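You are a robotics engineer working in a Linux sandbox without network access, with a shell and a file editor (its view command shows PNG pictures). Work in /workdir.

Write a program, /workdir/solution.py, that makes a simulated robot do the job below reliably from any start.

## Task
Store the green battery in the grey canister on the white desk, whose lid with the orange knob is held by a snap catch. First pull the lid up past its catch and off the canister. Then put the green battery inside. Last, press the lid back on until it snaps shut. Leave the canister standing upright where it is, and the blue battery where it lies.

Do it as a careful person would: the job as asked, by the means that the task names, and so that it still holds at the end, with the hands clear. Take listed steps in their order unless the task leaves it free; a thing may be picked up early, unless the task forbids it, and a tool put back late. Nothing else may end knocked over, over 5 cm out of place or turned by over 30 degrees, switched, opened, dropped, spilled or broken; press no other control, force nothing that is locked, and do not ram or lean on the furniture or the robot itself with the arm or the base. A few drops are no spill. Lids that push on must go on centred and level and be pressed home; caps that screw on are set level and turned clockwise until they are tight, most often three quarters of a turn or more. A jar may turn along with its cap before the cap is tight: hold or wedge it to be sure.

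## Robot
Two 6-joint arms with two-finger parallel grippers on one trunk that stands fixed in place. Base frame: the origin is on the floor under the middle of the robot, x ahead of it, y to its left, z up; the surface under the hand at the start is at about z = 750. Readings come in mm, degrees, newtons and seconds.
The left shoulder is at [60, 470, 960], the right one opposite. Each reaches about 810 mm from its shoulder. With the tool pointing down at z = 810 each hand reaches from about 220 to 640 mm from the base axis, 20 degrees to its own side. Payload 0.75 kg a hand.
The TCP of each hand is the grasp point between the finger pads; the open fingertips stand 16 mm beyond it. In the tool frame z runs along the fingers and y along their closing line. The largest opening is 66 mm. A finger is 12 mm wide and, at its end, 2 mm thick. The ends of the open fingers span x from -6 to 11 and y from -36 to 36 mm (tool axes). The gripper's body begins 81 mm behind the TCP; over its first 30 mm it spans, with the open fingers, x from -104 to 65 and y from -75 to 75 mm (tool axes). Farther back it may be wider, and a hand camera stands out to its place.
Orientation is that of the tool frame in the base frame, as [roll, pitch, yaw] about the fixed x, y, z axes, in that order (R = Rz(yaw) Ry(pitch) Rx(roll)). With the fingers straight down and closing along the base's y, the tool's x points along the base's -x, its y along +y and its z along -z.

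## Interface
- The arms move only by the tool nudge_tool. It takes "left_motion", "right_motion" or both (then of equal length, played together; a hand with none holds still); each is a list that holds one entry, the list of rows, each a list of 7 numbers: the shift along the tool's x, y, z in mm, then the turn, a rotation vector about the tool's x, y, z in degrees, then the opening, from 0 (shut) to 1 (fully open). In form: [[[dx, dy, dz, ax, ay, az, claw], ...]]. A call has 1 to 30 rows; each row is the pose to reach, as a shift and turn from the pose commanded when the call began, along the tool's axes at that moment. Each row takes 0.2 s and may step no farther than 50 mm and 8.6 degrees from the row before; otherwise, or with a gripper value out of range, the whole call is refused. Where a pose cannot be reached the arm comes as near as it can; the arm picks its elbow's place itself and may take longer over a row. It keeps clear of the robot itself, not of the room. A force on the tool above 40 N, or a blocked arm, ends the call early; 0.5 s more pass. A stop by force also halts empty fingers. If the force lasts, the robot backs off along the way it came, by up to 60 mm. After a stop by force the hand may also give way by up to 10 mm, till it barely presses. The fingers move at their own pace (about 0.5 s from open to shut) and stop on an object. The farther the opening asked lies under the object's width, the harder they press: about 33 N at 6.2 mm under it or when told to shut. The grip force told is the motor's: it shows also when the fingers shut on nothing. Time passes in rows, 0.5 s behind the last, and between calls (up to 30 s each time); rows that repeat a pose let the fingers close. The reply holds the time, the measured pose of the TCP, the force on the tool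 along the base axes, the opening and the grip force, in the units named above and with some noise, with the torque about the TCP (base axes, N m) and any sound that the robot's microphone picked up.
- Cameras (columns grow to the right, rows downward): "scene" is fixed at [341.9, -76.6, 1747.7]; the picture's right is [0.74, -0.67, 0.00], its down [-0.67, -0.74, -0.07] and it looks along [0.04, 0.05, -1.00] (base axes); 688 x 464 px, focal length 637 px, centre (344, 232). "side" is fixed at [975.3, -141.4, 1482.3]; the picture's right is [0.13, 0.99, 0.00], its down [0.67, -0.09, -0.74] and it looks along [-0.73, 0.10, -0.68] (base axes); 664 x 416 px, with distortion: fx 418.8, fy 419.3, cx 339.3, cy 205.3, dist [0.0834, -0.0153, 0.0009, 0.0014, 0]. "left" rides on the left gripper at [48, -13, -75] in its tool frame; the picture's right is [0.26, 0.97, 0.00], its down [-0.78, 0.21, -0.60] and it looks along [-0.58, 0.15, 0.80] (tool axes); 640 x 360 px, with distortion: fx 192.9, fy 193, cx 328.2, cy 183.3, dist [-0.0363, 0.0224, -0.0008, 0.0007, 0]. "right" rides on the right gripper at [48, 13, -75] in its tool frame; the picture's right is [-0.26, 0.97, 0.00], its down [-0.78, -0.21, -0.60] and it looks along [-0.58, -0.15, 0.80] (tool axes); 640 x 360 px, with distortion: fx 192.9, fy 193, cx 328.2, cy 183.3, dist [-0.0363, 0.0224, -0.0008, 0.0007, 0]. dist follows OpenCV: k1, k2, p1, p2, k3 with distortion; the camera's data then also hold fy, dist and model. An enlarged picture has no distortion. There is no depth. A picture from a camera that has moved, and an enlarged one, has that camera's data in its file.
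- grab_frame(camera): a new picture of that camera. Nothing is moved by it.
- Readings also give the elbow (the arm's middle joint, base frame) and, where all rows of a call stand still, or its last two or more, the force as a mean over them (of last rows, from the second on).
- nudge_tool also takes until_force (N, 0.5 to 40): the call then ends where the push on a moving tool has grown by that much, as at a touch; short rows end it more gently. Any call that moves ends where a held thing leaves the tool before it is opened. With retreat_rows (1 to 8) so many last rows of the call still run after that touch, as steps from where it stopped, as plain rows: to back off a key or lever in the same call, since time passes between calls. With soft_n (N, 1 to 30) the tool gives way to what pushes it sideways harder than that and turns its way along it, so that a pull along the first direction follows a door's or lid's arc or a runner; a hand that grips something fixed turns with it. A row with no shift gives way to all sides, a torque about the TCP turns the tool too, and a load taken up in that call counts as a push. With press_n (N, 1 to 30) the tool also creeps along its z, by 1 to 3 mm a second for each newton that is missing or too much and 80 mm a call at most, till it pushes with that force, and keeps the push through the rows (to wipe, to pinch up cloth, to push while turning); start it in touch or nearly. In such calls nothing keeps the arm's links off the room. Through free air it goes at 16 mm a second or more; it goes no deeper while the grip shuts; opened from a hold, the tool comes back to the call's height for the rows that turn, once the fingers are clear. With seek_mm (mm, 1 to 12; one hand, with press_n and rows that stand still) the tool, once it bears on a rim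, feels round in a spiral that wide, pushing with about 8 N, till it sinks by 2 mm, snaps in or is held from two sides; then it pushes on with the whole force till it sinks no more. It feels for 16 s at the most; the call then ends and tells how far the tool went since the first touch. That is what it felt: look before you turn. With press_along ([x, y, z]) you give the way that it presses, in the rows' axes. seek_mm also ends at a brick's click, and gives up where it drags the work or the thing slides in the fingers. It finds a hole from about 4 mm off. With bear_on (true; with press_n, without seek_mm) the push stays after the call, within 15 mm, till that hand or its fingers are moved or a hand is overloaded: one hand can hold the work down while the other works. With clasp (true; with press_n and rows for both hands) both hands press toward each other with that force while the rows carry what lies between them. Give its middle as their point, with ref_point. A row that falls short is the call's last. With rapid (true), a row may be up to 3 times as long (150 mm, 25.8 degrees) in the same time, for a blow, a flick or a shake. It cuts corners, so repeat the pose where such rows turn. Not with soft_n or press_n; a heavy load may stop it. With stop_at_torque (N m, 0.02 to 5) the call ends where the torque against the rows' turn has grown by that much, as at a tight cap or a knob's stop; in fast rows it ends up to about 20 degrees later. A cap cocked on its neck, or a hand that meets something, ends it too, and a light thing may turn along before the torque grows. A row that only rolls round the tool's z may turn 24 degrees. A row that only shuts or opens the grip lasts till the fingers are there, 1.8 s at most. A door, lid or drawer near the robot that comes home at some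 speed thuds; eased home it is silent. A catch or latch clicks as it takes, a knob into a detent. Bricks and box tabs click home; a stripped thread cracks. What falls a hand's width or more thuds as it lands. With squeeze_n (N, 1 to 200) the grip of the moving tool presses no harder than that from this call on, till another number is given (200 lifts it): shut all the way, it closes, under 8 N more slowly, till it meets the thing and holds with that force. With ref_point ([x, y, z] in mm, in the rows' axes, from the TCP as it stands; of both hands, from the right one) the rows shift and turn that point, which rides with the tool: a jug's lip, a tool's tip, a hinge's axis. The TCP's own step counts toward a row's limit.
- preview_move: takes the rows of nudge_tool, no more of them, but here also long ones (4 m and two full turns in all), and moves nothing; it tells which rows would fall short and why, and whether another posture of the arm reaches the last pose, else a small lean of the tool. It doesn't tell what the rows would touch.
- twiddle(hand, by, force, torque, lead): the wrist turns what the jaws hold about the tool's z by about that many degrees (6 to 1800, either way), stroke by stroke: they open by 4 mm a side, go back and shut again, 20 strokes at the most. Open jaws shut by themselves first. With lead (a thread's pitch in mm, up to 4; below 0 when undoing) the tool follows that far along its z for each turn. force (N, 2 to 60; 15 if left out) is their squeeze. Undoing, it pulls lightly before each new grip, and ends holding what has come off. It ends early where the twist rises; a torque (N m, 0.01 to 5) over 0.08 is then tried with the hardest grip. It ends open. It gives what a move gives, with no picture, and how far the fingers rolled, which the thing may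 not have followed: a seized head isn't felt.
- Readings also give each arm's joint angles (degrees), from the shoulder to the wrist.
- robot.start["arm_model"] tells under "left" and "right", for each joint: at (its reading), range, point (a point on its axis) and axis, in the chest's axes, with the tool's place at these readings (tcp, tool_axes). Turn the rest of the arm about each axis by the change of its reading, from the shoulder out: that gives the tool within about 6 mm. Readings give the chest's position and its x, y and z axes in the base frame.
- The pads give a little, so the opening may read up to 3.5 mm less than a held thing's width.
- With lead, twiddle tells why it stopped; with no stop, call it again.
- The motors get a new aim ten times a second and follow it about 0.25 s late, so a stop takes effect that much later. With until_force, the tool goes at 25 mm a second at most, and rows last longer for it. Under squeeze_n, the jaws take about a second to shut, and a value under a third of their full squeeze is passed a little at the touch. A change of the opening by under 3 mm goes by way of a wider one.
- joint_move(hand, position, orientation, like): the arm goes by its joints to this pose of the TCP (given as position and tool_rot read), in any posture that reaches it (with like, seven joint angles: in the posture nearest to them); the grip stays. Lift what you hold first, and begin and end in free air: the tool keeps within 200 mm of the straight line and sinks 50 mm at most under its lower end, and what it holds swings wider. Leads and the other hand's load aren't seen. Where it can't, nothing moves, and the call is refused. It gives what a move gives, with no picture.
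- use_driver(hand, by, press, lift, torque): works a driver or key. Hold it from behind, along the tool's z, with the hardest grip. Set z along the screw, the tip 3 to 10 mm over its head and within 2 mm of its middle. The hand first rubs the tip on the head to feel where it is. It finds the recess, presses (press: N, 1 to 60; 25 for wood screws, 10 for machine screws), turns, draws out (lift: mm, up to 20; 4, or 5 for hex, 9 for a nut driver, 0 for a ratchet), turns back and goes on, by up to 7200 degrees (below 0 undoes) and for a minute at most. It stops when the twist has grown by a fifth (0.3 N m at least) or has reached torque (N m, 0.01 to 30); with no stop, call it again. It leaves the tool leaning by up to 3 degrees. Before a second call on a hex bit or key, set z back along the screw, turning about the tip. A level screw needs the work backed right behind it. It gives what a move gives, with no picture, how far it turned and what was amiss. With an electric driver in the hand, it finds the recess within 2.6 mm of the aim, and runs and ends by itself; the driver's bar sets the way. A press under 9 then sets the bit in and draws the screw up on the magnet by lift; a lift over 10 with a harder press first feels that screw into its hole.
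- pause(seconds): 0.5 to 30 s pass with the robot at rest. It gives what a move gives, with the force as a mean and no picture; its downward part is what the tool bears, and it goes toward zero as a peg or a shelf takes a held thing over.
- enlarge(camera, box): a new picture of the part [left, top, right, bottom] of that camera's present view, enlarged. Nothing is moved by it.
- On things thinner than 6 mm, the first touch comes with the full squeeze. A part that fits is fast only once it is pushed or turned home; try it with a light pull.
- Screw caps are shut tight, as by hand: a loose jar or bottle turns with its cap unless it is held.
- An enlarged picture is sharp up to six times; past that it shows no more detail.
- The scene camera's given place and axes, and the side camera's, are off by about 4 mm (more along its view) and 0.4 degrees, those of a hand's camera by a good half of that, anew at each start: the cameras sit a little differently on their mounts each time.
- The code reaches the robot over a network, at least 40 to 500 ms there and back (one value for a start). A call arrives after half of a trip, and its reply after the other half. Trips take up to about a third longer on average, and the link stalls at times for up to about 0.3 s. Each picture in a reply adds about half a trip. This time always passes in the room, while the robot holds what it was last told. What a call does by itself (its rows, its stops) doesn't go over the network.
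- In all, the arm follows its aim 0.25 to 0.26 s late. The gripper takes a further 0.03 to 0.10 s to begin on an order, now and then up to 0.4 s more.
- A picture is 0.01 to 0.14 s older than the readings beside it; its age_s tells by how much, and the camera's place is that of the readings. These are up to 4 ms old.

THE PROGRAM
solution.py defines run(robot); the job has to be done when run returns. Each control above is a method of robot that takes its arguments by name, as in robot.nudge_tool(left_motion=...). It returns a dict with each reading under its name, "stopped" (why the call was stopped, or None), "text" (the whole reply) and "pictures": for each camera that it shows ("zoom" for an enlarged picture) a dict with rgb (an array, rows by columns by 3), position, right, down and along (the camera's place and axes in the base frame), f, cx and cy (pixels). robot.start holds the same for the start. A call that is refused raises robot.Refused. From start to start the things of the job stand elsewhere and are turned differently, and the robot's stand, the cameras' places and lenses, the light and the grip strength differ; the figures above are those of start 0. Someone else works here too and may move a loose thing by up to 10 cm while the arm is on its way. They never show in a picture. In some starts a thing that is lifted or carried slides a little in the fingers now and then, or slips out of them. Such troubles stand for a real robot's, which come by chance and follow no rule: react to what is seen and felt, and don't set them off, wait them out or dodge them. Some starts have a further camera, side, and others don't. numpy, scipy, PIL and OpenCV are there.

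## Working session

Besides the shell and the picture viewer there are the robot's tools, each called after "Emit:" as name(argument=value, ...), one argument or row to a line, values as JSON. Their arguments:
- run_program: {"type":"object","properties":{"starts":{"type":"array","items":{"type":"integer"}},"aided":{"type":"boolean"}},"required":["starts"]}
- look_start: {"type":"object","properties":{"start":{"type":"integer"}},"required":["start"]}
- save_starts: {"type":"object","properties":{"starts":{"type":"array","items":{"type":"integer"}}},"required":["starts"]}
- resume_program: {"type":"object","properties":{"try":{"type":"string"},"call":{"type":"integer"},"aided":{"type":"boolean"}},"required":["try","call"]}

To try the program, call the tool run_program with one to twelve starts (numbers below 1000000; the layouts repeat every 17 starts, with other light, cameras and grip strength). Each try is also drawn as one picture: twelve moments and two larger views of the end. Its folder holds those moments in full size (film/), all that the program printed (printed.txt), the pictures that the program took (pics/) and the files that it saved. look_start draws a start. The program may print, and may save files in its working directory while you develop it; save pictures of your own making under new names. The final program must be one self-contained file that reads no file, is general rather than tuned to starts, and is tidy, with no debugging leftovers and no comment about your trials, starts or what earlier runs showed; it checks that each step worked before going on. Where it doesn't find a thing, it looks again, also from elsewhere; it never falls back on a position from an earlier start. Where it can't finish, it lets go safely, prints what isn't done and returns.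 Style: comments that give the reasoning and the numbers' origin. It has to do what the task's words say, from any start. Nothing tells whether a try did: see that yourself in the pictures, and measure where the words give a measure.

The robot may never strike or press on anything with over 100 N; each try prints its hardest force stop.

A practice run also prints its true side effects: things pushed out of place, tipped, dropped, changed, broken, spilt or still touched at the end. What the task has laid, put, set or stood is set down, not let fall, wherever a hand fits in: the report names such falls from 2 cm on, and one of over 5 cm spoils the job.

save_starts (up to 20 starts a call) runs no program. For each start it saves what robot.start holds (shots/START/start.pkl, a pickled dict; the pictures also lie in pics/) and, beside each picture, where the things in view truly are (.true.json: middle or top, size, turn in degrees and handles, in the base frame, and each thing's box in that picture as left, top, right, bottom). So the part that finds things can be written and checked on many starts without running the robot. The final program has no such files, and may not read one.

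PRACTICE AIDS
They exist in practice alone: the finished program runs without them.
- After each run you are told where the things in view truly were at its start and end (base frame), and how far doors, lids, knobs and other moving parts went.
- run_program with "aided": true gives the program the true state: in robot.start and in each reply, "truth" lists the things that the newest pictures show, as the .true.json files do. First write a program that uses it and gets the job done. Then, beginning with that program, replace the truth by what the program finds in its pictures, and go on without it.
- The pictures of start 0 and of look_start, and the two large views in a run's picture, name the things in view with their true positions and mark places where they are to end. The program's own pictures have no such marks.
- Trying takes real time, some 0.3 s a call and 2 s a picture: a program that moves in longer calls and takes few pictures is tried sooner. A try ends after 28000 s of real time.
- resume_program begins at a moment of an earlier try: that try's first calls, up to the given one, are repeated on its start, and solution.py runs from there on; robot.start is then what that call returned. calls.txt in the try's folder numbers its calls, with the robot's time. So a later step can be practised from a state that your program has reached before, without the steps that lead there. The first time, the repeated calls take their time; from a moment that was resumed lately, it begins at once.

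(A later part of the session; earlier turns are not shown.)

```bash
cd /workdir && sed -n 420,960p solution.py
```

```text
    # Grain alone may put edges under 0.7 of so small an outline.
    return fit_outline(view, cell_end_outline, Pose(end), 2.0, 2.0)[1] > 0.9


# Each of these gives the thing's pose, or None where the view does not show it.

def best_fit(view, outline, guesses, shift, tilt):
    fits = [fit_outline(view, outline, guess, shift, tilt) for guess in guesses]
    pose, share = max(fits, key=lambda fit: fit[1], default=(None, 0))
    return pose if share > 0.55 else None         # chance edges cover less than half of an outline


def find_lid(view, heights, shift, tilt):
    """The lid, found by its knob, with its lower edge near one of these heights."""
    return best_fit(view, lid_outline, find_knobs(view, heights), shift, tilt)


def find_rim(view, near, span, tilt):
    return best_fit(view, rim_outline, [Pose(find_ring(view, near, RIM_RADIUS, span))], 4.0, tilt)


def find_cell(view, colour, near):
    """The battery of that colour nearest to `near`, roughly: by its sleeve alone."""
    cells = [Pose(p, swing(UP, axis)) for p, axis in find_patches(view, colour, CELL_Z, (12, 56), (6, 24))]
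    return min(cells, key=lambda cell: length(cell.p - near), default=None)


def fit_cell(view, guess, tilt):
    """The green battery, exactly; the guess need only have about its direction, either way round."""
    blobs = view.blobs("green", 0.022)            # its gloss makes part of it pale
    if not blobs:
        return None
    patch = cv2.convexHull(blobs[0].astype(np.float32))

    def sleeve(cell):
        return cv2.convexHull(view.project(cell.apply(np.vstack(sleeve_ends(view, cell)))).astype(np.float32))

    def sight_and_size(hull):
        moments = cv2.moments(hull)
        area = max(moments["m00"], 1.0)
        return view.rays([moments["m10"] / area, moments["m01"] / area])[0], np.sqrt(area)

    def onto_patch(cell, scale):
        """Move it till its sleeve has the patch's middle, and `scale` times its size."""
        sight, size = sight_and_size(patch)
        for _ in range(6):
            own_sight, own_size = sight_and_size(sleeve(cell))
            away = swing(own_sight, sight) @ (cell.p - view.pose.p)
            cell = Pose(view.pose.p + away * np.clip(own_size / size / scale, 0.9, 1.1), cell.R)
        return cell

    def overlap(cell):
        common = cv2.intersectConvexConvex(sleeve(cell), patch)[0]
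        return common / max(cv2.contourArea(sleeve(cell)) + cv2.contourArea(patch) - common, 1.0)

    guesses = [onto_patch(Pose(guess.p, guess.R @ about_y(flip)), scale)
               for flip in (0, 180) for scale in (0.97, 1.02, 1.08)]
    fits = [fit_outline(view, cell_outline, cell, 3.0, tilt) for cell in guesses + [guess]]
    score, cell = max(((share + overlap(cell), cell) for cell, share in fits), key=lambda fit: fit[0])
    return cell if score > 1.25 else None


# ---------------------------------------------------------------- the arms

class Arm:
    """One arm: its kinematics, its commanded pose and its camera.

    Joints are (base, shoulder, elbow, forearm roll, wrist pitch, wrist roll),
    signed as the right arm reads them.  Poses handed in and out are the tool's
    true ones as far as known: `skew` turns the axes as read into the true axes.
    """

    # A joint stays stuck until its command leads it by about this much, and
    # shoulder and elbow hang lower by about so many degrees a metre of lever;
    # both from comparing commands with readings in free air.
    FRICTION = np.array([0.08, 0.95, 0.25, 0.12, 0.2, 0.12])
    SAG = np.array([2.6, 1.4])
    CARGO = {"lid": [(point, 13) for point in lathe([(45, 11)], 12)],     # balls that cover a held thing
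             "battery": [(UP * z, 10) for z in (-17, 0, 17)]}

    def __init__(self, robot, side, sounds):
        self.robot, self.side, self.sounds = robot, side, sounds
        model = robot.start["arm_model"][side]
        joints = np.array(model["point"])
        self.shoulder = joints[1] + np.round(robot.start["chest position"])
        self.upper, self.fore = length(joints[3] - joints[1]), length(joints[5] - joints[3])
        self.hand = length(model["tcp"] - joints[5])
        upper = joints[3] - joints[1]
        outward = unit((joints[5] - joints[1]) * [1, 1, 0])
        self.kink = heading([upper[2], upper @ outward]) - model["at"][1]   # the upper arm is cranked
        self.limits = np.delete(model["range"], 2, axis=0).T      # the third of the seven joints is fixed
        mirror = -1 if side == "left" else 1
        self.signs = np.array([mirror, 1, 1, mirror, 1, mirror])
        self.rest = self.signs * [70.0, -25, 108, 0, 97, 0]     # folded over the robot, out of the cameras' way

        self.skew = np.eye(3)
        self.read(robot.start)
        self.claw = self.opening / OPEN
        self.camera = Camera(robot, side)
        self.mount = self.reading.inverse() @ camera_pose(self.camera.first)
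        self.mount_error, self.mount_share = np.zeros(3), 0.5
        self.cargo, self.held = None, None    # what the fingers hold, and its pose in the tool frame
        self.command = self.reading           # rows count from the commanded pose, which no reading tells
        self.aim = self.joints
        self.lead, self.trim = np.zeros(6), np.zeros(6)
        self.resting = self.balls(self.rest)

    # Kinematics

    def links(self, q):
        """Elbow, wrist and tool pose, as they would be read at joints q."""
        base = about_z(q[0])
        elbow = self.shoulder + base @ about_y(q[1] + self.kink)[:, 2] * self.upper
        forearm = base @ about_y(q[1] + q[2])
        wrist = elbow + forearm[:, 2] * self.fore
        R = forearm @ about_z(q[3]) @ about_y(q[4]) @ about_z(q[5])
        return elbow, wrist, Pose(wrist + R[:, 2] * self.hand, R)

    def pose_at(self, q):
        return self.links(q)[2] @ Pose(np.zeros(3), self.skew)

    def postures(self, read):
        """Both sets of joints, elbow up, at which the tool reads as this pose."""
        wrist = read.p - read.axis * self.hand - self.shoulder
        cosine = (wrist @ wrist - self.upper ** 2 - self.fore ** 2) / (2 * self.upper * self.fore)
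        bend = np.arccos(np.clip(cosine, -1, 1))
        rise = heading([self.upper + self.fore * np.cos(bend), self.fore * np.sin(bend)])
        arm = [heading(wrist), angle_between(UP, wrist) - rise - self.kink, np.degrees(bend) + self.kink]
        rest = (about_z(arm[0]) @ about_y(arm[1] + arm[2])).T @ read.R
        roll, pitch, twist = heading(rest[:, 2]), angle_between(UP, rest[:, 2]), heading([-rest[2, 0], rest[2, 1]])
        return [np.r_[arm, roll, pitch, twist], np.r_[arm, wrap(roll + 180), -pitch, wrap(twist + 180)]]

    def solve(self, pose, near=(0, 0, 0, 0, 80, 0)):
        """Joints for a true pose, with the wrist as nearly as may be as in `near`.

        The readings are truest with the wrist bent down, hence the default.
        """
        return min(self.postures(Pose(pose.p, pose.R @ self.skew.T)),
                   key=lambda q: length((q - near)[3:] * [1, 1, 0.3]))

    def slack(self, pose):
        """How much farther the arm could stretch at this pose."""
        return self.upper + self.fore - length(pose.p - pose.R @ self.skew[2] * self.hand - self.shoulder)

    def least_lean(self, place, slack):
        """How far the fingers must lean outward to get to `place` with that much reach to spare."""
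        leans = (lean for lean in range(0, 42, 2) if self.slack(Pose(place, self.outward(place, lean))) > slack)
        return next(leans, 42)

    def outward(self, place, lean=0.0):
        return leaning(heading(place - self.shoulder), lean)

    def allows(self, q, spare=5.0):
        """Plans keep `spare` degrees off the joints' ends, for corrections and for feeling down."""
        return bool(np.all((q >= self.limits[0] + spare) & (q <= self.limits[1] - spare)))

    def balls(self, q, opening=None):
        """Balls (x, y, z, radius) that cover forearm, gripper and load at joints q."""
        elbow, wrist, read = self.links(q)
        half = (opening or self.claw * OPEN or self.opening) / 2
        tool = [(3, side * (half + 1 + 0.27 * back), TIP_Z - back, 4 + 0.37 * back)
                for side in (-1, 1) for back in (6, 20, 38, 60)]
        tool += [(3, y, -86, 23) for y in (-60, -30, 0, 30, 60)]          # finger rail
        tool += [(51, self.mount.p[1], -79, 14), (-78, 0, -125, 36)]      # the two camera housings
        tool += [(0, 0, z, 38) for z in (-125, -165, -200)]               # motor and wrist
        if self.cargo:
            tool += [(*self.held.apply(point), radius) for point, radius in self.CARGO[self.cargo]]
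        tool = np.array(tool, float)
        tool[:, :3] = Pose(read.p, read.R @ self.skew).apply(tool[:, :3])
        return np.vstack([tool, np.c_[np.linspace(elbow, wrist, 8), np.full(8, 36)]])

    # Readings

    def read(self, reply):
        axes = Rotation.from_euler("xyz", reply[self.side + "_tool_rot"], degrees=True).as_matrix()
        self.reading = Pose(reply[self.side + "_position"], axes)
        # The pose is told more finely than the joint angles, which only pick the posture.
        told = np.delete(reply[self.side + "_joint angles"], 2) * self.signs
        self.joints = min(self.postures(self.reading), key=lambda q: length(wrap(q - told)))
        self.opening = reply[self.side + "_grip_width"]
        self.force = np.array(reply[self.side + "_wrist_force"])
        if reply.get("heard"):
            self.sounds.append(str(reply["heard"]))

    @property
    def pose(self):
        return Pose(self.reading.p, self.reading.R @ self.skew)

    # Moving

    def drive(self, q):
        """The pose to command so that the joints come to rest at q."""
        # The lead swings over to the new side within a quarter of its own width.
        self.lead = np.clip(self.lead + 4 * (q - self.aim), -self.FRICTION, self.FRICTION)
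        self.aim = q
        elbow, wrist, tool = self.links(q)
        weight = (wrist + tool.p) / 2
        outward = about_z(q[0])[:, 0]
        sag = self.SAG * [(weight - self.shoulder) @ outward, (weight - elbow) @ outward] / 1000
        return self.links(q + self.lead + self.trim - np.r_[0, sag, 0, 0, 0])[2]

    def resync(self):
        """Command the present pose outright, so that the commanded pose is known and nothing is pressed."""
        self.aim, self.lead, self.trim = self.joints, np.zeros(6), np.zeros(6)
        self.command = self.drive(self.joints)
        try:
            self.read(self.robot.joint_move(
                hand=self.side, position=self.command.p.tolist(),
                orientation=Rotation.from_matrix(self.command.R).as_euler("xyz", degrees=True).tolist(),
                like=np.insert(self.joints * self.signs, 2, 0).tolist()))
        except self.robot.Refused:
            pass      # the arm rests near its command anyhow, and `settle` takes up the rest

    def send(self, commands):
        """Play commanded poses, one a row, with rows put in where a step would be too long."""
        poses = []
        for before, after in zip([self.command] + commands, commands):
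            shift, spin = after.p - before.p, turn_vector(after.R @ before.R.T)
            count = int(max(length(shift) / 48, length(spin) / 8.3)) + 1
            poses += [Pose(before.p + shift * t, turn(spin * t) @ before.R) for t in np.arange(1, count + 1) / count]
        for first in range(0, len(poses), 30):
            batch = poses[first:first + 30]
            steps = [self.command.inverse() @ pose for pose in batch]
            rows = [[*step.p.tolist(), *turn_vector(step.R).tolist(), float(self.claw)] for step in steps]
            reply = self.robot.nudge_tool(**{self.side + "_motion": [rows]})
            self.command = batch[-1]
            self.read(reply)
            fault = reply["stopped"] or next((reply[key] for key in reply if "out of reach" in key), None)
            if self.cargo and self.opening < 6:       # both things are at least twice as wide
                fault, self.cargo = f"the {self.cargo} slipped out of the fingers", None
            if fault:
                self.resync()
                raise Trouble(f"the {self.side} arm's move ended early: {fault}")

    def sweep(self, stations):
        """Go through these joint sets in free air, starting and ending gently."""
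        stations = np.array([self.aim, *stations])
        # At most about 30 mm or 6 degrees a row, as each joint carries the tool.
        effort = np.r_[0, np.cumsum(np.abs(np.diff(stations, axis=0) / [3, 3, 4, 8, 6, 8]).max(1) + 1e-6)]
        count = int(1.3 * effort[-1]) + 2
        eased = effort[-1] * (1 - np.cos(np.pi * np.arange(1, count + 1) / count)) / 2
        self.trim = np.zeros(6)
        self.send([self.drive(np.array([np.interp(t, effort, joint) for joint in stations.T])) for t in eased])

    def slide(self, goal, step=8.0):
        """Go to `goal` in a straight line, `step` mm a row."""
        if self.slack(goal) < 1 or not self.allows(self.solve(goal, self.aim), 1.5):
            raise Trouble(f"the {self.side} arm does not reach {np.round(goal.p)}")
        start = self.pose_at(self.aim)
        shift, spin = goal.p - start.p, turn_vector(goal.R @ start.R.T)
        count = int(max(length(shift) / step, length(spin) / 3)) + 1
        self.send([self.drive(self.solve(Pose(start.p + shift * t, turn(spin * t) @ start.R), self.aim))
                   for t in np.arange(1, count + 1) / count])

    def settle(self, goal, point, within, rounds=6):
        """Trim the command until the tool's `point` reads `within` (sideways, up) mm of where `goal` has it."""
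        def error(q):
            pose = self.pose_at(q)
            return np.r_[goal.apply(point) - pose.apply(point), turn_vector(goal.R @ pose.R.T)]

        for left in range(rounds, -1, -1):
            miss = error(self.joints)
            if length(miss[:2]) < within[0] and abs(miss[2]) < within[1] and length(miss[3:5]) < 1.2:
                return True
            if not left or length(miss[:3]) > 25:     # so far off, something is in the way
                return False
            slope = np.column_stack([(miss - error(self.joints + 0.01 * e)) / 0.01 for e in np.eye(6)])
            change = np.linalg.solve(slope.T @ slope + 0.1 * np.eye(6), slope.T @ miss)
            if abs(change[1]) < 0.5:                  # too little for the sticky shoulder: the others make up for it
                slope[:, 1] = 0
                change = np.linalg.solve(slope.T @ slope + 0.1 * np.eye(6), slope.T @ miss)
            self.trim += 0.8 * change
            self.lead = np.clip(self.lead + change, -self.FRICTION, self.FRICTION)
            self.send([self.drive(self.aim)])

    def ease_off(self):
        """Aim at where the joints are; their lead stays, so the tool stops pressing but does not pull."""
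        self.aim = self.joints
        self.send([self.drive(self.joints)])

    def grip(self, opening):
        """Set the fingers; the rows that stand still outlast their delay and travel."""
        self.claw = opening / OPEN
        self.send([self.command] * 2)

    def take(self, cargo, pose, widths):
        """Shut the fingers on the thing at `pose` and check by their opening that it is there."""
        self.grip(0)
        if not widths[0] < self.opening < widths[1]:
            raise Trouble(f"the fingers shut to {self.opening} mm, not on the {cargo}")
        self.cargo, self.held = cargo, self.pose.inverse() @ pose

    def release(self, opening):
        self.cargo = None
        self.grip(opening)

    def touch_down(self, goal, point, margin):
        """Lower the tool until the desk bears it, which is expected within `margin` of `goal`, and ease off.

        A stretched arm gives way by a millimetre a newton, so there the touch shows
        as the tool staying behind; a folded arm is stiff, and there it shows as force.
        The shoulder may stick for up to 7 mm, so an early touch needs more to be believed.
        """
        self.slide(goal.shifted(UP * margin), 5)
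        friction = self.force[2]
        self.settle(goal.shifted(UP * margin), point, (1.5, 1.2), 3)
        for height in np.arange(margin - 5, -margin - 10, -2.5):
            self.slide(goal.shifted(UP * height), 3)
            above = self.pose.p[2] - goal.p[2]
            if above - height > np.interp(above, (0, 4), (3, 9)) or self.force[2] - friction > 7:
                self.resync()
                return
        raise Trouble(f"the {self.side} hand feels no desk at {np.round(goal.p)}")

    def set_down(self, goal, opening):
        """Let the desk take the cargo over, let go, and tell where it lies."""
        self.touch_down(goal, self.held.p, 15)
        self.release(opening)
        return self.pose @ self.held

    # The hand's camera

    def look(self, points=None):
        """A picture, enlarged round these points, with the camera's true place and the fingers left out."""
        picture = self.camera.shoot(points, self.pose @ self.mount)
        view = View(picture, self.pose @ self.mount.shifted(self.mount_error))
        for side in (-1, 1):
            wedge = [finger_section(side, self.opening, back, margin) for back, margin in ((-1, 1), (42, 1.5), (58, 9))]
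            view.hide(self.pose.apply(np.vstack(wedge[:2])))
            view.hide(self.pose.apply(np.vstack(wedge[1:])))
        return view

    def calibrate(self):
        """Find how the camera sits on its mount from the fingers, when they are wide open.

        They show best against the white desk, so the clearest view so far counts.
        """
        if self.claw < 1:
            return
        corners = np.vstack([finger_section(side, OPEN, back, 4) for side in (-1, 1) for back in (-6, 25)])
        picture = self.camera.shoot(corners, self.mount)
        fingers, share = fit_outline(View(picture, self.mount), fingers_outline, Pose(np.zeros(3)), 4.0, 0.001)
        if share > self.mount_share:
            self.mount_error, self.mount_share = -fingers.p, share

    def level(self, seen, axis):
        """A thing whose true axis is known shows the hand's own tilt; correct the hand and the thing."""
        pose = self.pose
        back = swing(seen.axis, axis)
        skew = self.reading.R.T @ back @ pose.R
        if length(turn_vector(skew)) > 15:            # the data sheet says mostly 2 to 6
            raise Trouble(f"the thing under the {self.side} hand does not lie level")
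        self.skew = skew
        return Pose(pose.p + back @ (seen.p - pose.p), swing(UP, axis))


# ---------------------------------------------------------------- planning

PLATE_X, PLATE_Z = 183.0, 835.0           # front edge and top of the plate that the arms stand on
KNOB_GRIP = np.array([2.5, 0.0, 7.5])     # the knob's widest part here leaves the tips 4 mm over the lid
DEEPEST = 66.0                            # the TCP under the rim; rail and hand camera meet the rim at 71
LONGEST_FALL = 44.0                       # of the battery's middle, well under 50; its lower end falls less far

# Reach to spare.  In a nearly straight arm the joints' friction reads as a force of
# 16 N over the sine of the elbow's bend, and 40 N stop the move; these give 25 and 37 N.
EASY_SLACK, LEAST_SLACK = 38.0, 15.0


class Desk:
    """A map of the bare desk: the largest light, plain area round some places known to be on it."""

    CELL = 4.0

    def __init__(self, scene, hand, places):
        self.places = [at_height(place, DESK_Z) for place in places]
        self.points, pixels = scene.level_grid(np.mean(self.places, axis=0), 420, self.CELL)
        # A hand's camera fills in where the scene camera's view ends.  It may point
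        # 4 degrees off, which is 30 mm on the desk right under it, and more farther out.
        filled = (self.room_in(self.bare(hand)) > 30) & (length((self.points - hand.pose.p)[..., :2]) < 450)
        self.room = self.room_in(np.where(scene.shows(pixels), self.bare(scene), filled))

    def bare(self, view):
        pixels = view.project(self.points)
        shade = np.log(sample(cv2.GaussianBlur(view.rgb.mean(2), (0, 0), 2.0), pixels) + 20)
        near = np.min([length(self.points - place) for place in self.places], axis=0) < 160
        light = shade > np.percentile(shade[near], 80) - 0.45         # shadows pass, the floor does not
        plain = light & (np.hypot(*np.gradient(shade)) < 0.017) & view.shows(pixels)
        labels, _ = ndimage.label(ndimage.binary_opening(plain, iterations=5))
        return labels == 1 + np.bincount(labels[near], minlength=2)[1:].argmax()

    def room_in(self, area):
        return self.CELL * ndimage.distance_transform_edt(np.pad(area, 1))[1:-1, 1:-1]

    def spots(self, least):
        """Places, 24 mm apart, with at least that much bare desk all round, and how much they have.

        A white wall looks like more desk, so only the ground near the things counts.
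        """
        points, room = self.points[::6, ::6], self.room[::6, ::6]
        good = (room >= least) & (length(points - np.mean(self.places, axis=0)) < 300)
        return list(zip(points[good], room[good]))

    def room_at(self, place):
        column, row = np.clip((place - self.points[0, 0])[:2] / self.CELL + 0.5, 0, len(self.room) - 1).astype(int)
        return self.room[row, column]


def gaps_to_post(balls, middle, radius, top):
    """Distance of each ball from an upright cylinder on the desk."""
    beside, above = length(balls[:, :2] - middle[:2]) - radius, balls[:, 2] - top
    outside = np.hypot(np.maximum(beside, 0), np.maximum(above, 0))
    return outside + np.minimum(np.maximum(beside, above), 0) - balls[:, 3]


def short_of(value, wanted):
    return max(0.0, wanted - value)


def knob_grip(arm, place, lean):
    """The tool pose that holds the knob of a level lid at `place`."""
    return pose_with(KNOB_GRIP, place + UP * KNOB_Z, arm.outward(place, lean))


def lid_lean(arm, places):
    """The lean at which the arm can hold the lid 50 mm higher than the rim over all these places."""
    return max(arm.least_lean(at_height(place, RIM_Z + 50 + KNOB_Z + KNOB_GRIP[2]), EASY_SLACK) for place in places)


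def carrying_lid(arm, place, axis=UP):
    """The tool pose that has the lid at `place` with that axis, however it sits in the fingers."""
    R = arm.outward(place)
    return pose_with(arm.held.p, place, swing(UP, axis) @ swing(R @ arm.held.axis, UP) @ R)


def plunge(arm, rim, depth):
    """The tool pose, as upright as the reach lets it be, with the TCP that far inside the canister."""
    lean = arm.least_lean(rim - UP * depth, np.interp(depth, (-70, DEEPEST), (EASY_SLACK, LEAST_SLACK + 3)))
    depth = min(depth, DEEPEST - 60 * np.tan(np.radians(lean)))       # leaning lowers the hand camera
    return pose_with(np.array([1.0, 0.0, -depth]), rim, arm.outward(rim, lean))


class CellGrip:
    """A grip on a lying battery, with the fingers leaning toward `yaw`, which is `slant` off its axis.

    The gripper is wider than the canister and cannot reach its floor.  So the
    usual grip is across one end: when the fingers are upright, the battery
    points down and its free end gets as near to the floor as it can.  The
    closing fingers straighten out a slant of up to 30 degrees.  A grip from
    end to end only serves to fetch the battery from an awkward place.
    """

    KINDS = list(itertools.product((0, -10, 10, -20, 20, -30, 30, 90, -70, 70), range(0, 61, 4)))   # slant, lean

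    def __init__(self, arm, yaw, slant, lean):
        self.arm, self.yaw, self.slant, self.lean = arm, yaw, slant, lean
        self.R = leaning(yaw, lean)
        self.end_to_end = abs(slant) > 45
        self.opening = 63 if self.end_to_end else 28 + 0.3 * abs(slant)       # about 7 mm to spare on either side
        # The fingers' lowest corner is on the desk: a battery held 2 mm nearer to the
        # tips gets squeezed out.  Its end stands out behind their rear edge, which
        # slopes by 12.4 degrees.
        edge = np.array([TIP_X[1], 0, TIP_Z]) - about_y(-12.4)[:, 2] * CELL_RADIUS / np.cos(np.radians(lean + 12.4))
        behind = 17 if self.end_to_end else 3 + 0.14 * abs(slant)
        self.middle = edge - about_y(lean)[:, 0] * (CELL_LENGTH / 2 - behind)

    def at(self, place):
        """The tool pose that has the battery's middle at `place`."""
        return pose_with(self.middle, place, self.R)

    def depth_of(self, held):
        """How far a battery, at that pose in the tool, has its axis from the fingers' lowest corner."""
        offset = held.p - [TIP_X[1], 0, TIP_Z]
        return -(offset - held.axis * (offset @ held.axis)) @ about_y(self.lean)[:, 2]

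    def unlike(self, other):
        """The angle between two grips, up to 60, which also stands for the other arm."""
        return min(length(turn_vector(self.R @ other.R.T)), 60) if self.arm is other.arm else 60


class Room:
    """Where things were last seen, and the moves that keep clear of them."""

    def __init__(self, arms):
        self.arms = arms
        self.desk = None
        self.can = None                   # the middle of its rim
        self.lid = self.green = self.blue = None
        self.missed = []                  # grips that did not get the battery; a retry goes another way
        self.relays = 0                   # how often it has been laid elsewhere for a better grip

    def other(self, arm):
        return self.arms[arm is self.arms[0]]

    def nearer_arm(self):
        return min(self.arms, key=lambda arm: length(self.can - arm.shoulder))

    def shift_surroundings(self, offset):
        """An arm that finds the green battery a little off would find the things round it as far off."""
        offset = at_height(offset, 0)
        self.can, self.lid = self.can + offset, self.lid.shifted(offset)
        self.blue = self.blue and self.blue.shifted(offset)

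    def clearance(self, balls, other):
        """Distance of each of an arm's balls from the things, the robot's plate and the other arm's balls."""
        posts = []
        if self.can is not None:
            posts.append((self.can, CAN_RADIUS, RIM_Z))
        if self.lid:
            posts += [(self.lid.p, LID_RADIUS, self.lid.p[2] + 24), (self.lid.p, 11, self.lid.p[2] + LID_HEIGHT)]
        if self.blue:
            posts.append((self.blue.p, 32, CELL_Z + CELL_RADIUS))
        plate = np.hypot(np.maximum(balls[:, 0] - PLATE_X, 0), np.maximum(balls[:, 2] - PLATE_Z, 0))
        apart = (length(balls[:, None, :3] - other[:, :3]) - other[:, 3]).min(1)
        return np.min([np.minimum(plate, apart) - balls[:, 3]] + [gaps_to_post(balls, *post) for post in posts], axis=0)

    def way(self, arm, goal):
        """Stations to the joints `goal`, with the hand raised at either end where that helps.

        The moving tool trails by some 20 mm and a load may swing down, so nearness
        costs until the gap is about 70 mm.
        """
        other = self.other(arm).balls(self.other(arm).aim)

        def gaps(q):
            balls = arm.balls(q)
            return np.minimum(self.clearance(balls, other), balls[:, 2] - balls[:, 3] - DESK_Z)

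        def nearness(a, b):
            steps = np.abs((b - a) / [2, 2, 3, 5, 5, 8]).max()        # of about 20 mm
            along = np.array([gaps(q) for q in np.linspace(a, b, int(steps) + 2)])
            return steps * np.exp(-along / 15).sum(1).mean() if along.min() > least else np.inf

        def raised(end):
            """By the shoulder alone, which any reach allows; or the canister's height up, or up and back."""
            pose = arm.pose_at(end)
            lifts = [pose.shifted(UP * 140), pose.shifted((UP - pose.axis) * 80)]
            stations = [end - rise * np.eye(6)[1] for rise in (0, 8, 16, 26)]
            stations += [arm.solve(lift, end) for lift in lifts if arm.slack(lift) > EASY_SLACK]
            return [(q, 0.01 * np.abs(q - end).max() + nearness(end, q)) for q in stations if arm.allows(q)]

        least = min(gaps(arm.aim).min() - 4, gaps(goal).min() - 4, 12)
```

```bash
cd /workdir && sed -n 960,1484p solution.py
```

```text
        least = min(gaps(arm.aim).min() - 4, gaps(goal).min() - 4, 12)
        pairs = itertools.product(raised(arm.aim), raised(goal))
        return cheapest([(first + nearness(a, b) + last, [a, b, goal]) for (a, first), (b, last) in pairs],
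                        f"there is no clear way for the {arm.side} arm")

    def gap(self, arm, pose, opening):
        return self.clearance(arm.balls(arm.solve(pose), opening), self.other(arm).resting).min()

    def strain(self, arm, pose, opening=OPEN):
        """How awkward it is to come down on this pose from 40 mm above; infinite where it can't be done.

        The weights make each shortfall comparable with a millimetre of the battery's fall.
        """
        poses = [pose, pose.shifted(UP * 40)]
        slack = min(map(arm.slack, poses))
        if slack < LEAST_SLACK:
            return np.inf
        joints = [arm.solve(pose) for pose in poses]
        if not all(map(arm.allows, joints)) or np.abs(joints[0] - joints[1]).max() > 40:
            return np.inf
        gap = min(self.gap(arm, pose, opening) for pose in poses)
        if gap < 3:
            return np.inf
        bend = min(abs(q[4]) for q in joints)         # a straight wrist has to spin to make small turns
        under_wrist = self.desk.room_at(pose.p - pose.axis * arm.hand)    # over bare desk nothing is in its way
        return (0.3 * short_of(slack, EASY_SLACK) + 0.25 * short_of(gap, 30) + 2 * short_of(gap, 12)
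                + 0.25 * short_of(bend, 20) + 0.02 * short_of(under_wrist, 80))

    def fall(self, grip):
        """How far the battery's middle would drop in the canister."""
        if grip.end_to_end:
            return np.inf
        inside = self.can[2] - plunge(grip.arm, self.can, DEEPEST).apply(grip.middle)[2]
        return RIM_Z - inside - FLOOR_Z - CELL_RADIUS

    def cell_grip(self, present=None, loyalty=0.0):
        """The cost and the best of the grips on the green battery; a degree off the `present` one costs `loyalty`.

        A first relay costs a little more than the longest fall that is wanted, each further one much more.
        """
        def bias(grip):
            like_missed = sum(short_of(grip.unlike(old), 25) for old in self.missed)
            return loyalty * grip.unlike(present or grip) + 0.6 * like_missed

        return self.best_grip(self.green, CellGrip.KINDS, LONGEST_FALL + 8 + 40 * self.relays, bias)

    def best_grip(self, cell, kinds, relay_cost=np.inf, bias=lambda grip: 0.0):
        best = np.inf, None
        for (slant, lean), arm, sign in itertools.product(kinds, self.arms, (-1, 1)):
            grip = CellGrip(arm, heading(sign * cell.axis) + slant, slant, lean)
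            cost = self.strain(arm, grip.at(cell.p), grip.opening)
            cost += 0.3 * min(abs(slant), 100 - abs(slant)) + 0.2 * abs(lean - 40)
            if cost < best[0]:
                fall = self.fall(grip)
                cost += min(fall + max(0.0, fall - LONGEST_FALL), relay_cost) + bias(grip)
                best = min(best, (cost, grip), key=lambda choice: choice[0])
        return best

    def cell_spot(self, grip):
        """The tool pose, if any, that lays the held battery where a grip for a shorter fall can be had."""
        arm, best = grip.arm, (np.inf, None)
        for (spot, room), turned in itertools.product(self.desk.spots(50)[::2], range(-80, 81, 20)):
            place, yaw = at_height(spot, CELL_Z), heading(spot - arm.shoulder) + turned
            pose = CellGrip(arm, yaw, grip.slant, grip.lean).at(place)
            cost = self.strain(arm, pose) + 0.02 * length(place - self.green.p) + 0.1 * short_of(room, 90)
            if cost < best[0]:
                laid = Pose(place, about_z(yaw + 90 * grip.end_to_end) @ about_y(90))
                more, second = self.best_grip(laid, [(0, 28), (0, 40)])
                if cost + more < best[0] and self.fall(second) < self.fall(grip) - 5:
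                    best = cost + more, pose
        return best[1]

    def lid_spot(self):
        """An arm and a free spot for the lid, near the canister and out of the way to the green battery."""
        grip = self.cell_grip()[1]
        reaching = grip.arm.balls(grip.arm.solve(grip.at(self.green.p))) if grip else np.array([[*self.green.p, 30]])
        choices = []
        for arm, (spot, room) in itertools.product(self.arms, self.desk.spots(LID_RADIUS + 14)):
            lean = lid_lean(arm, [self.can, spot])
            apart = min(gaps_to_post(reaching, spot, LID_RADIUS, DESK_Z + LID_HEIGHT).min(),
                        length(spot - self.green.p) - LID_RADIUS - CELL_LENGTH / 2)
            if lean <= 40 and apart > 15:
                cost = self.strain(arm, knob_grip(arm, spot, lean)) + 0.4 * lean + 0.02 * length(spot - self.can)
                if self.blue:                         # the lid is better not carried over it
                    cost += 0.05 * short_of(length((np.linspace(spot, self.can) - self.blue.p)[:, :2]).min(), 90)
                choices.append((cost + 0.15 * short_of(room, 110) + 0.2 * short_of(apart, 60), (arm, spot)))
        return cheapest(choices, "there is no free spot for the lid within reach")


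def cheapest(choices, complaint):
    cost, choice = min(choices, key=lambda pair: pair[0], default=(np.inf, None))
    if cost == np.inf:
        raise Trouble(complaint)
    return choice


# ---------------------------------------------------------------- the job

NEAR = 35.0       # cameras and arms differ by less; a thing found farther off has been moved


def need(found, what):
    if found is None:
        raise Trouble(f"the hand camera does not show {what}")
    return found


def lid_hull(lid, margin):
    return lid.apply(lathe([(LID_RADIUS + margin, 0), (LID_RADIUS + margin, 18)], 32))


class Job:
    """The steps of the job.  Each starts with empty hands and a fresh look, so each can be begun again."""

    def __init__(self, robot):
        self.robot = robot
        self.sounds = []
        self.arms = [Arm(robot, side, self.sounds) for side in ("left", "right")]
        self.cameras = [Camera(robot, name) for name in ("scene", "side") if name in robot.start["pictures"]]
        self.room = Room(self.arms)
        self.lid_arm = self.spot = None   # which arm lays the lid aside, and where
        self.grip = None                  # the grip on the battery
        self.regrips = 2                  # so often a battery held too shallowly is laid back and taken anew
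        self.let_go_inside = False
        for arm in self.arms:
            arm.resync()

    # Getting about and finding things

    def travel(self, arm, goal):
        if arm.slack(goal) < LEAST_SLACK:
            raise Trouble(f"the {arm.side} arm does not reach {np.round(goal.p)}")
        self.park(self.room.other(arm))
        arm.sweep(self.room.way(arm, arm.solve(goal)))

    def park(self, *arms):
        for arm in arms:
            if np.abs(arm.aim - arm.rest).max() > 3:
                arm.claw = 1.0
                arm.sweep(self.room.way(arm, arm.rest))

    def lookout(self, arm, base=55, pitch=97):
        """Bring the hand's camera to a place 400 mm over the desk."""
        self.park(self.room.other(arm))
        arm.claw = 1.0
        arm.sweep(self.room.way(arm, arm.signs * [base, 0.0, 85, 0, pitch, 0]))
        return arm

    def search(self, what, finder):
        """Try the fixed cameras, then the hands': near and far, inward and ahead."""
        lookouts = (self.lookout(arm, *view) for arm in self.arms for view in ((55, 97), (55, 65), (15, 65), (15, 97)))
        for eye in itertools.chain(self.cameras, lookouts):
            found = finder(eye)
            if found:
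                return found
        raise Trouble(f"no camera shows {what}")

    def spot_lid(self, eye):
        """Only its size in an enlarged picture tells whether the lid is on the canister or on the desk."""
        heights = [RIM_Z - SKIRT] if self.room.can is None else [RIM_Z - SKIRT, DESK_Z]
        views = (eye.look(lid_hull(guess, 30)) for guess in find_knobs(eye.look(), heights))
        return next(filter(None, (find_lid(view, heights, 5.0, 5.0) for view in views)), None)

    def spot_rim(self, eye):
        rim = Pose(self.room.can)
        for span in (130, 20):                        # things get moved by up to 100 mm
            near = at_height(rim.p, RIM_Z)
            view = eye.look(near + lathe([(RIM_RADIUS + span, 0)], 16))
            view.hide(lid_hull(self.room.lid, 6))     # it is as round as the rim
            rim = find_rim(view, near, span, 3.0)
            if not rim:
                break
        return rim

    def spot_cell(self, eye):
        """The green battery if it shows on the desk; notes the blue one too."""
        room, view = self.room, eye.look()
        room.blue = find_cell(view, "blue", room.can) or room.blue
        cell = find_cell(view, "green", room.green.p if room.green else room.can)
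        return cell if cell and CAN_RADIUS < length((cell.p - room.can)[:2]) < 600 else None

    def survey(self):
        """Park the arms and find the lid and the canister anew; tell whether the lid lies on it."""
        room = self.room
        self.park(*self.arms)
        lid = self.search("the lid", self.spot_lid).p
        covered = lid[2] > DESK_Z + CAN_HEIGHT / 2
        room.lid = Pose(at_height(lid, RIM_Z - SKIRT if covered else DESK_Z))     # a far camera misjudges heights
        room.can = at_height(lid if covered else self.search("the canister", self.spot_rim).p, RIM_Z)
        return covered

    def see_lid(self, arm, guess, shift, tilt):
        view = arm.look(lid_hull(guess, 3 * shift))
        lid = best_fit(view, lid_outline, [guess], shift, tilt) or find_lid(view, [guess.p[2]], 5.0, 8.0)
        return need(lid, "the lid")

    def see_rim(self, arm, span, tilt):
        view = arm.look(self.room.can + lathe([(RIM_RADIUS + span, 0)], 16))
        if arm.cargo == "lid":
            view.hide(lid_hull(arm.pose @ arm.held, 2))
        return need(find_rim(view, self.room.can, span, tilt), "the canister's rim")

    def see_cell(self, arm, margin, tilt):
        view = arm.look(ball(self.room.green.p, CELL_LENGTH / 2 + margin))
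        cell = need(fit_cell(view, self.room.green, tilt), "the green battery")
        return arm.level(cell, unit(at_height(cell.axis, 0)))

    def measure_rim(self, arm, over):
        """Go to the pose `over(rim)` and measure from there where the rim is and how the hand is tilted."""
        room = self.room
        for _ in range(3):
            expected = room.can
            self.travel(arm, over(expected))
            room.can = need(self.spot_rim(arm), "the canister's rim").p
            room.can = arm.level(self.see_rim(arm, 12, 4.0), UP).p
            if length(room.can - expected) < NEAR:
                arm.slide(over(room.can))
                room.can = arm.level(self.see_rim(arm, 8, 2.0), UP).p
                return
        raise Trouble("the canister does not stay in one place")

    # The lid

    def take_lid(self, arm, lean):
        def over(height):
            return knob_grip(arm, room.lid.p + UP * height, lean)

        room, expected = self.room, self.room.lid.p
        self.travel(arm, over(50))
        arm.calibrate()
        room.lid = arm.level(need(self.spot_lid(arm), "the lid"), UP)
        if length(room.lid.p - expected) > NEAR:
            raise Trouble("the lid has been moved")
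        arm.claw = 44 / OPEN
        arm.slide(over(20))
        room.lid = arm.level(self.see_lid(arm, room.lid, 3.0, 2.0), UP)
        arm.slide(over(0), 5)
        arm.settle(over(0), KNOB_GRIP, (1.0, 1.2), 4)
        arm.take("lid", room.lid, (15, 24))
        room.lid = None
        self.check_held_lid(arm)

    def check_held_lid(self, arm):
        """The knob may have slid or turned in the fingers."""
        lid = self.see_lid(arm, arm.pose @ arm.held, 3.0, 4.0)
        arm.held = arm.pose.inverse() @ lid
        return lid

    def check_canister(self, arm):
        """See, with the lid in hand, that the canister stands open where it stood.

        The lid hides the rim; from 50 mm to the side that has more desk under it,
        a third of it shows.  A leaning hand's camera looks farther ahead, so that
        one also keeps back, by a millimetre a degree.
        """
        room = self.room
        ahead, side, _ = about_z(heading(room.can - arm.shoulder)).T
        side = max(side, -side, key=lambda way: sum(room.desk.room_at(room.can + way * far) for far in (90, 130, 170)))
        self.carry_lid(arm, room.can + side * 50 - ahead * min(angle_between(arm.held.axis, -UP), 28))
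        if length(self.see_rim(arm, 16, 0.001).p - room.can) > 9:         # the hand's twist accounts for 5 mm
            raise Trouble("the canister has moved")

    def carry_lid(self, arm, goal):
        """Take the lid up to 32 mm over the rim and across to over `goal`, level: if it slips out, it lands flat."""
        for place in (arm.pose.apply(arm.held.p), goal):
            arm.slide(carrying_lid(arm, at_height(place, self.room.can[2] + 32)), 14)
            self.check_held_lid(arm)

    def lay_lid_aside(self, arm):
        self.carry_lid(arm, self.spot)
        arm.slide(carrying_lid(arm, self.spot + UP * 35), 14)
        self.room.lid = arm.set_down(carrying_lid(arm, self.spot), 44)
        arm.slide(arm.pose.shifted(UP * 45))

    def pull_lid(self, arm):
        self.take_lid(arm, lid_lean(arm, [self.room.can, self.spot]))
        self.room.can = arm.pose.apply(arm.held.p) + UP * SKIRT
        arm.slide(arm.pose.shifted(UP * 30), 3)       # straight up, so that the canister is not tipped
        self.check_canister(arm)
        self.lay_lid_aside(arm)

    def take_lid_off(self):
        room = self.room
        if self.survey():
            room.green = self.search("the green battery", self.spot_cell)
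            self.park(*self.arms)
            room.desk = Desk(self.cameras[0].look(), self.lookout(room.nearer_arm()).look(), [room.can, room.green.p])
            self.lid_arm, self.spot = room.lid_spot()
            self.pull_lid(self.lid_arm)

    def seat_lid(self, arm):
        """Hook the lid's near edge over the rim, then level it and lower it.

        It has less than a millimetre of play on the rim, which is finer than the
        arm can place it.  Its hooked edge centres it from 3 mm off.
        """
        rim = self.room.can
        ahead = unit(at_height(rim - arm.shoulder, 0))

        def at(beyond, dip, tilt):
            """Its middle that far beyond the rim's, its near edge that far under the rim."""
            sine, cosine = np.sin(np.radians(tilt)), np.cos(np.radians(tilt))
            return carrying_lid(arm, rim + ahead * beyond + UP * (RIM_RADIUS * sine - dip), UP * cosine - ahead * sine)

        arm.slide(at(-24, -10, 10), 5)
        self.check_held_lid(arm)
        arm.slide(at(-11, 5.5, 10), 3)                # a third of its edge now hangs round the rim
        arm.settle(at(-11, 5.5, 10), arm.held.p, (2.0, 1.2), 3)
        for station in ((2, 5.5, 10), (2.5, 8, 6), (3, 8, 2), (1.5, 10, 0), (0.5, 14, 0), (0.5, 17, 0)):
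            if not self.latched:
                arm.slide(at(*station), 1.5)
        lid = self.check_held_lid(arm)
        # With one side of its edge on the rim it would tilt by 6 degrees or more and stay 4 mm up.
        if not self.latched and (rim[2] - lid.p[2] < SKIRT - 4 or angle_between(lid.axis, UP) > 4):
            raise Trouble("the lid does not go on")
        self.room.can = at_height(lid.p, rim[2])

    def press_lid(self, arm):
        """Press the seated lid home; tell whether the catch has taken.

        The lightest pull on the knob undoes the catch, so the fingers let go
        first and press with their tips on either side of it.  The joints give
        by about a millimetre a newton: the last step presses with some 20 N.
        """
        seated = carrying_lid(arm, self.room.can - UP * SKIRT)
        arm.ease_off()                                # fingers that open while bearing down drag the canister along
        arm.release(36)
        for depth in range(6, 27, 4):
            arm.slide(seated.shifted(-UP * depth), 3)
            if depth >= 14 and self.latched:
                break
        arm.slide(seated.shifted(UP * 40), 5)
        return self.latched

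    @property
    def latched(self):
        """The catch snaps as it takes and pops as it gives."""
        sounds = " ".join(self.sounds)
        return sounds.rfind("snap") > sounds.rfind("pop")

    def put_lid_on(self):
        room = self.room
        if self.survey():                             # after a slip or a miss: begin again from the desk
            if self.latched:
                return
            self.pull_lid(self.lid_arm)
        self.spot = at_height(room.lid.p, DESK_Z)
        lean, _, arm = min((lid_lean(arm, [self.spot, room.can]), arm.side, arm) for arm in self.arms)
        self.lid_arm = arm
        # The hand's errors change with its posture, so the rim is measured from the one that will place the lid.
        self.measure_rim(arm, lambda rim: knob_grip(arm, rim + UP * 10, lean))
        skew = arm.skew
        self.take_lid(arm, lean)
        arm.slide(arm.pose.shifted(UP * 40), 5)
        arm.skew = skew
        self.check_canister(arm)
        self.seat_lid(arm)
        if not self.press_lid(arm):
            raise Trouble("the catch does not snap")
        room.lid = self.see_lid(arm, Pose(room.can - UP * SKIRT), 4.0, 2.0)

    # The battery

    def choose_grip(self, loyalty=0.0):
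        self.grip = cheapest([self.room.cell_grip(self.grip, loyalty)], "the green battery lies out of reach")
        return self.grip

    def reach_cell(self):
        """Get over the battery, planning anew with each look, and ever less ready to change the plan."""
        room, self.grip = self.room, None
        self.choose_grip()
        for loyalty in (0.15, 0.6, 2.0, 6.0, 20.0):
            expected, planned = room.green.p, self.grip
            arm, above = planned.arm, planned.at(expected + UP * 40)
            arm.claw = 1.0 if room.gap(arm, above, OPEN) > 20 else planned.opening / OPEN
            self.travel(arm, above)
            arm.calibrate()
            room.green = need(find_cell(arm.look(), "green", expected), "the green battery")
            room.green = self.see_cell(arm, 20, 6.0)
            in_place = length(room.green.p - expected) < NEAR
            if in_place:
                room.shift_surroundings(room.green.p - expected)
            if self.choose_grip(loyalty).unlike(planned) < 25 and in_place:
                return self.grip
        raise Trouble("no plan for gripping the green battery holds")

    def take_cell(self):
        room = self.room
        try:
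            grip = self.reach_cell()
            arm = grip.arm
            arm.claw = grip.opening / OPEN
            arm.slide(grip.at(room.green.p + UP * 18), 6)
            arm.settle(grip.at(room.green.p + UP * 18), grip.middle, (2, 3), 2)
            room.green = self.see_cell(arm, 8, 2.0)
            arm.touch_down(grip.at(room.green.p), grip.middle, 5)
            arm.take("battery", room.green, (10.5, grip.opening - 9))
        except Trouble:
            room.missed += [self.grip] if self.grip else []
            raise
        arm.slide(grip.at(room.green.p + UP * 40), 6)
        if self.regrips and not grip.end_to_end:      # from end to end, the fingers hide too much of it
            self.check_held_cell(arm)
        return arm

    def check_held_cell(self, arm):
        """Lay back a battery that has slid half its radius toward the fingertips: it is not fit to be carried."""
        grip = self.grip
        along = about_y(grip.lean)[:, 0]
        straight = arm.pose @ Pose(grip.middle, swing(UP, along * np.sign(along @ arm.held.axis)))
        cell = best_fit(arm.look(ball(straight.p, 40)), cell_outline, [straight, straight.shifted(-UP * 5)], 2.0, 6.0)
        if cell:
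            arm.held = arm.pose.inverse() @ cell
            if grip.depth_of(arm.held) < CELL_RADIUS / 2:
                self.regrips -= 1
                self.room.green = arm.set_down(grip.at(self.room.green.p), grip.opening)
                raise Trouble("the battery has slid in the fingers")

    def lay_cell_down(self, arm, goal):
        self.travel(arm, goal.shifted(UP * 40))
        self.room.green = arm.set_down(goal, self.grip.opening)
        arm.slide(goal.shifted(UP * 40))

    def over_canister(self, arm):
        """Get over the mouth, high enough for a battery that hangs straight down."""
        self.measure_rim(arm, lambda rim: plunge(arm, rim, -75))

    def cell_inside(self, eye):
        return shows_cell_inside(eye.look(self.room.can + lathe([(RIM_RADIUS + 10, 0)], 16)), self.room.can)

    def cell_stored(self):
        """A battery that does not show on the desk was let go in the canister, or may have slipped into it."""
        if self.let_go_inside or any(map(self.cell_inside, self.cameras)):
            return True
        arm = self.room.nearer_arm()
        self.over_canister(arm)
        return self.cell_inside(arm)

    def lower_cell_in(self, arm):
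        room = self.room
        widest = np.array([0.0, 0.0, -50.0])          # of the fingers, which leave the mouth 5 mm all round
        self.over_canister(arm)
        arm.slide(plunge(arm, room.can, -10))
        room.can = self.see_rim(arm, 10, 0.001).p
        arm.slide(plunge(arm, room.can, 20), 6)
        arm.settle(plunge(arm, room.can, 20), widest, (1.0, 2), 3)
        arm.slide(plunge(arm, room.can, DEEPEST), 5)
        arm.settle(plunge(arm, room.can, DEEPEST), widest, (1.5, 1.5), 2)
        if arm.pose.p[2] > plunge(arm, room.can, DEEPEST).p[2] + 6:
            raise Trouble("the fingers do not get down into the canister")
        arm.release(18)                               # any wider and they would touch the wall
        self.let_go_inside = True
        self.withdraw(arm)

    def store_cell(self):
        room = self.room
        while True:
            if self.survey():
                raise Trouble("the lid lies on the canister again")
            loose = next(filter(None, map(self.spot_cell, self.cameras)), None)
            if not loose and self.cell_stored():
                return
            room.green = loose or self.search("the green battery", self.spot_cell)
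            arm, self.let_go_inside = self.take_cell(), False
            better = room.relays < 4 and room.fall(self.grip) > LONGEST_FALL and room.cell_spot(self.grip)
            if not better:
                break
            room.relays += 1
            self.lay_cell_down(arm, better)
        if self.grip.end_to_end:                      # the fingers are then wider than the canister's mouth
            raise Trouble("there is no spot where the green battery can be gripped across")
        self.lower_cell_in(arm)
        if not self.cell_inside(arm):
            raise Trouble("the green battery does not show in the canister")

    # After trouble

    def withdraw(self, arm):
        """Draw the hand straight up out of the canister, or off what it is over."""
        can = self.room.can
        if can is not None and length((arm.pose.p - can)[:2]) < CAN_RADIUS and arm.pose.p[2] < can[2] + TIP_Z:
            middle = at_height(arm.pose.p - arm.pose.axis * (can[2] - arm.pose.p[2]), can[2])
            arm.slide(plunge(arm, middle, 10), 6)
            arm.slide(plunge(arm, middle, -70), 12)
        elif arm.pose.p[2] < RIM_Z + 90:
            raised = [arm.pose.shifted(UP * height) for height in (45, 30, 15, 0)]
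            arm.slide(next((pose for pose in raised if arm.slack(pose) > LEAST_SLACK), arm.pose), 5)

    def free_hands(self):
        """Set down what is held, and get the fingers clear of everything."""
        for arm in self.arms:
            if not arm.cargo and not arm.claw and arm.opening > 3:    # shut on something, but amiss
                arm.grip(min(arm.opening + 10, OPEN))
            self.withdraw(arm)
            if arm.cargo == "lid":
                self.lay_lid_aside(arm)
            elif arm.cargo:
                self.lay_cell_down(arm, self.grip.at(self.room.green.p))


def run(robot):
    job = Job(robot)
    steps = [(job.take_lid_off, "the lid is not off the canister"),
             (job.store_cell, "the green battery is not in the canister"),
             (job.put_lid_on, "the lid is not snapped back on"),
             (lambda: job.park(*job.arms), "the hands are not parked")]

    def attempt(step, times, troubled=False):
        for _ in range(times):
            try:
                if troubled:
                    job.free_hands()
                step()
                return True
            except (Trouble, robot.Refused) as trouble:
                print(f"Trouble: {trouble}.")
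                troubled = True
        return False

    for done, (step, _) in enumerate(steps):
        if not attempt(step, 8):
            attempt(steps[-1][0], 3, troubled=True)
            print("Not done: " + "; ".join(words for _, words in steps[done:max(done + 1, 3)]) + ".")
            return
    print("Done: the green battery is in the canister and the lid has snapped shut.")
```

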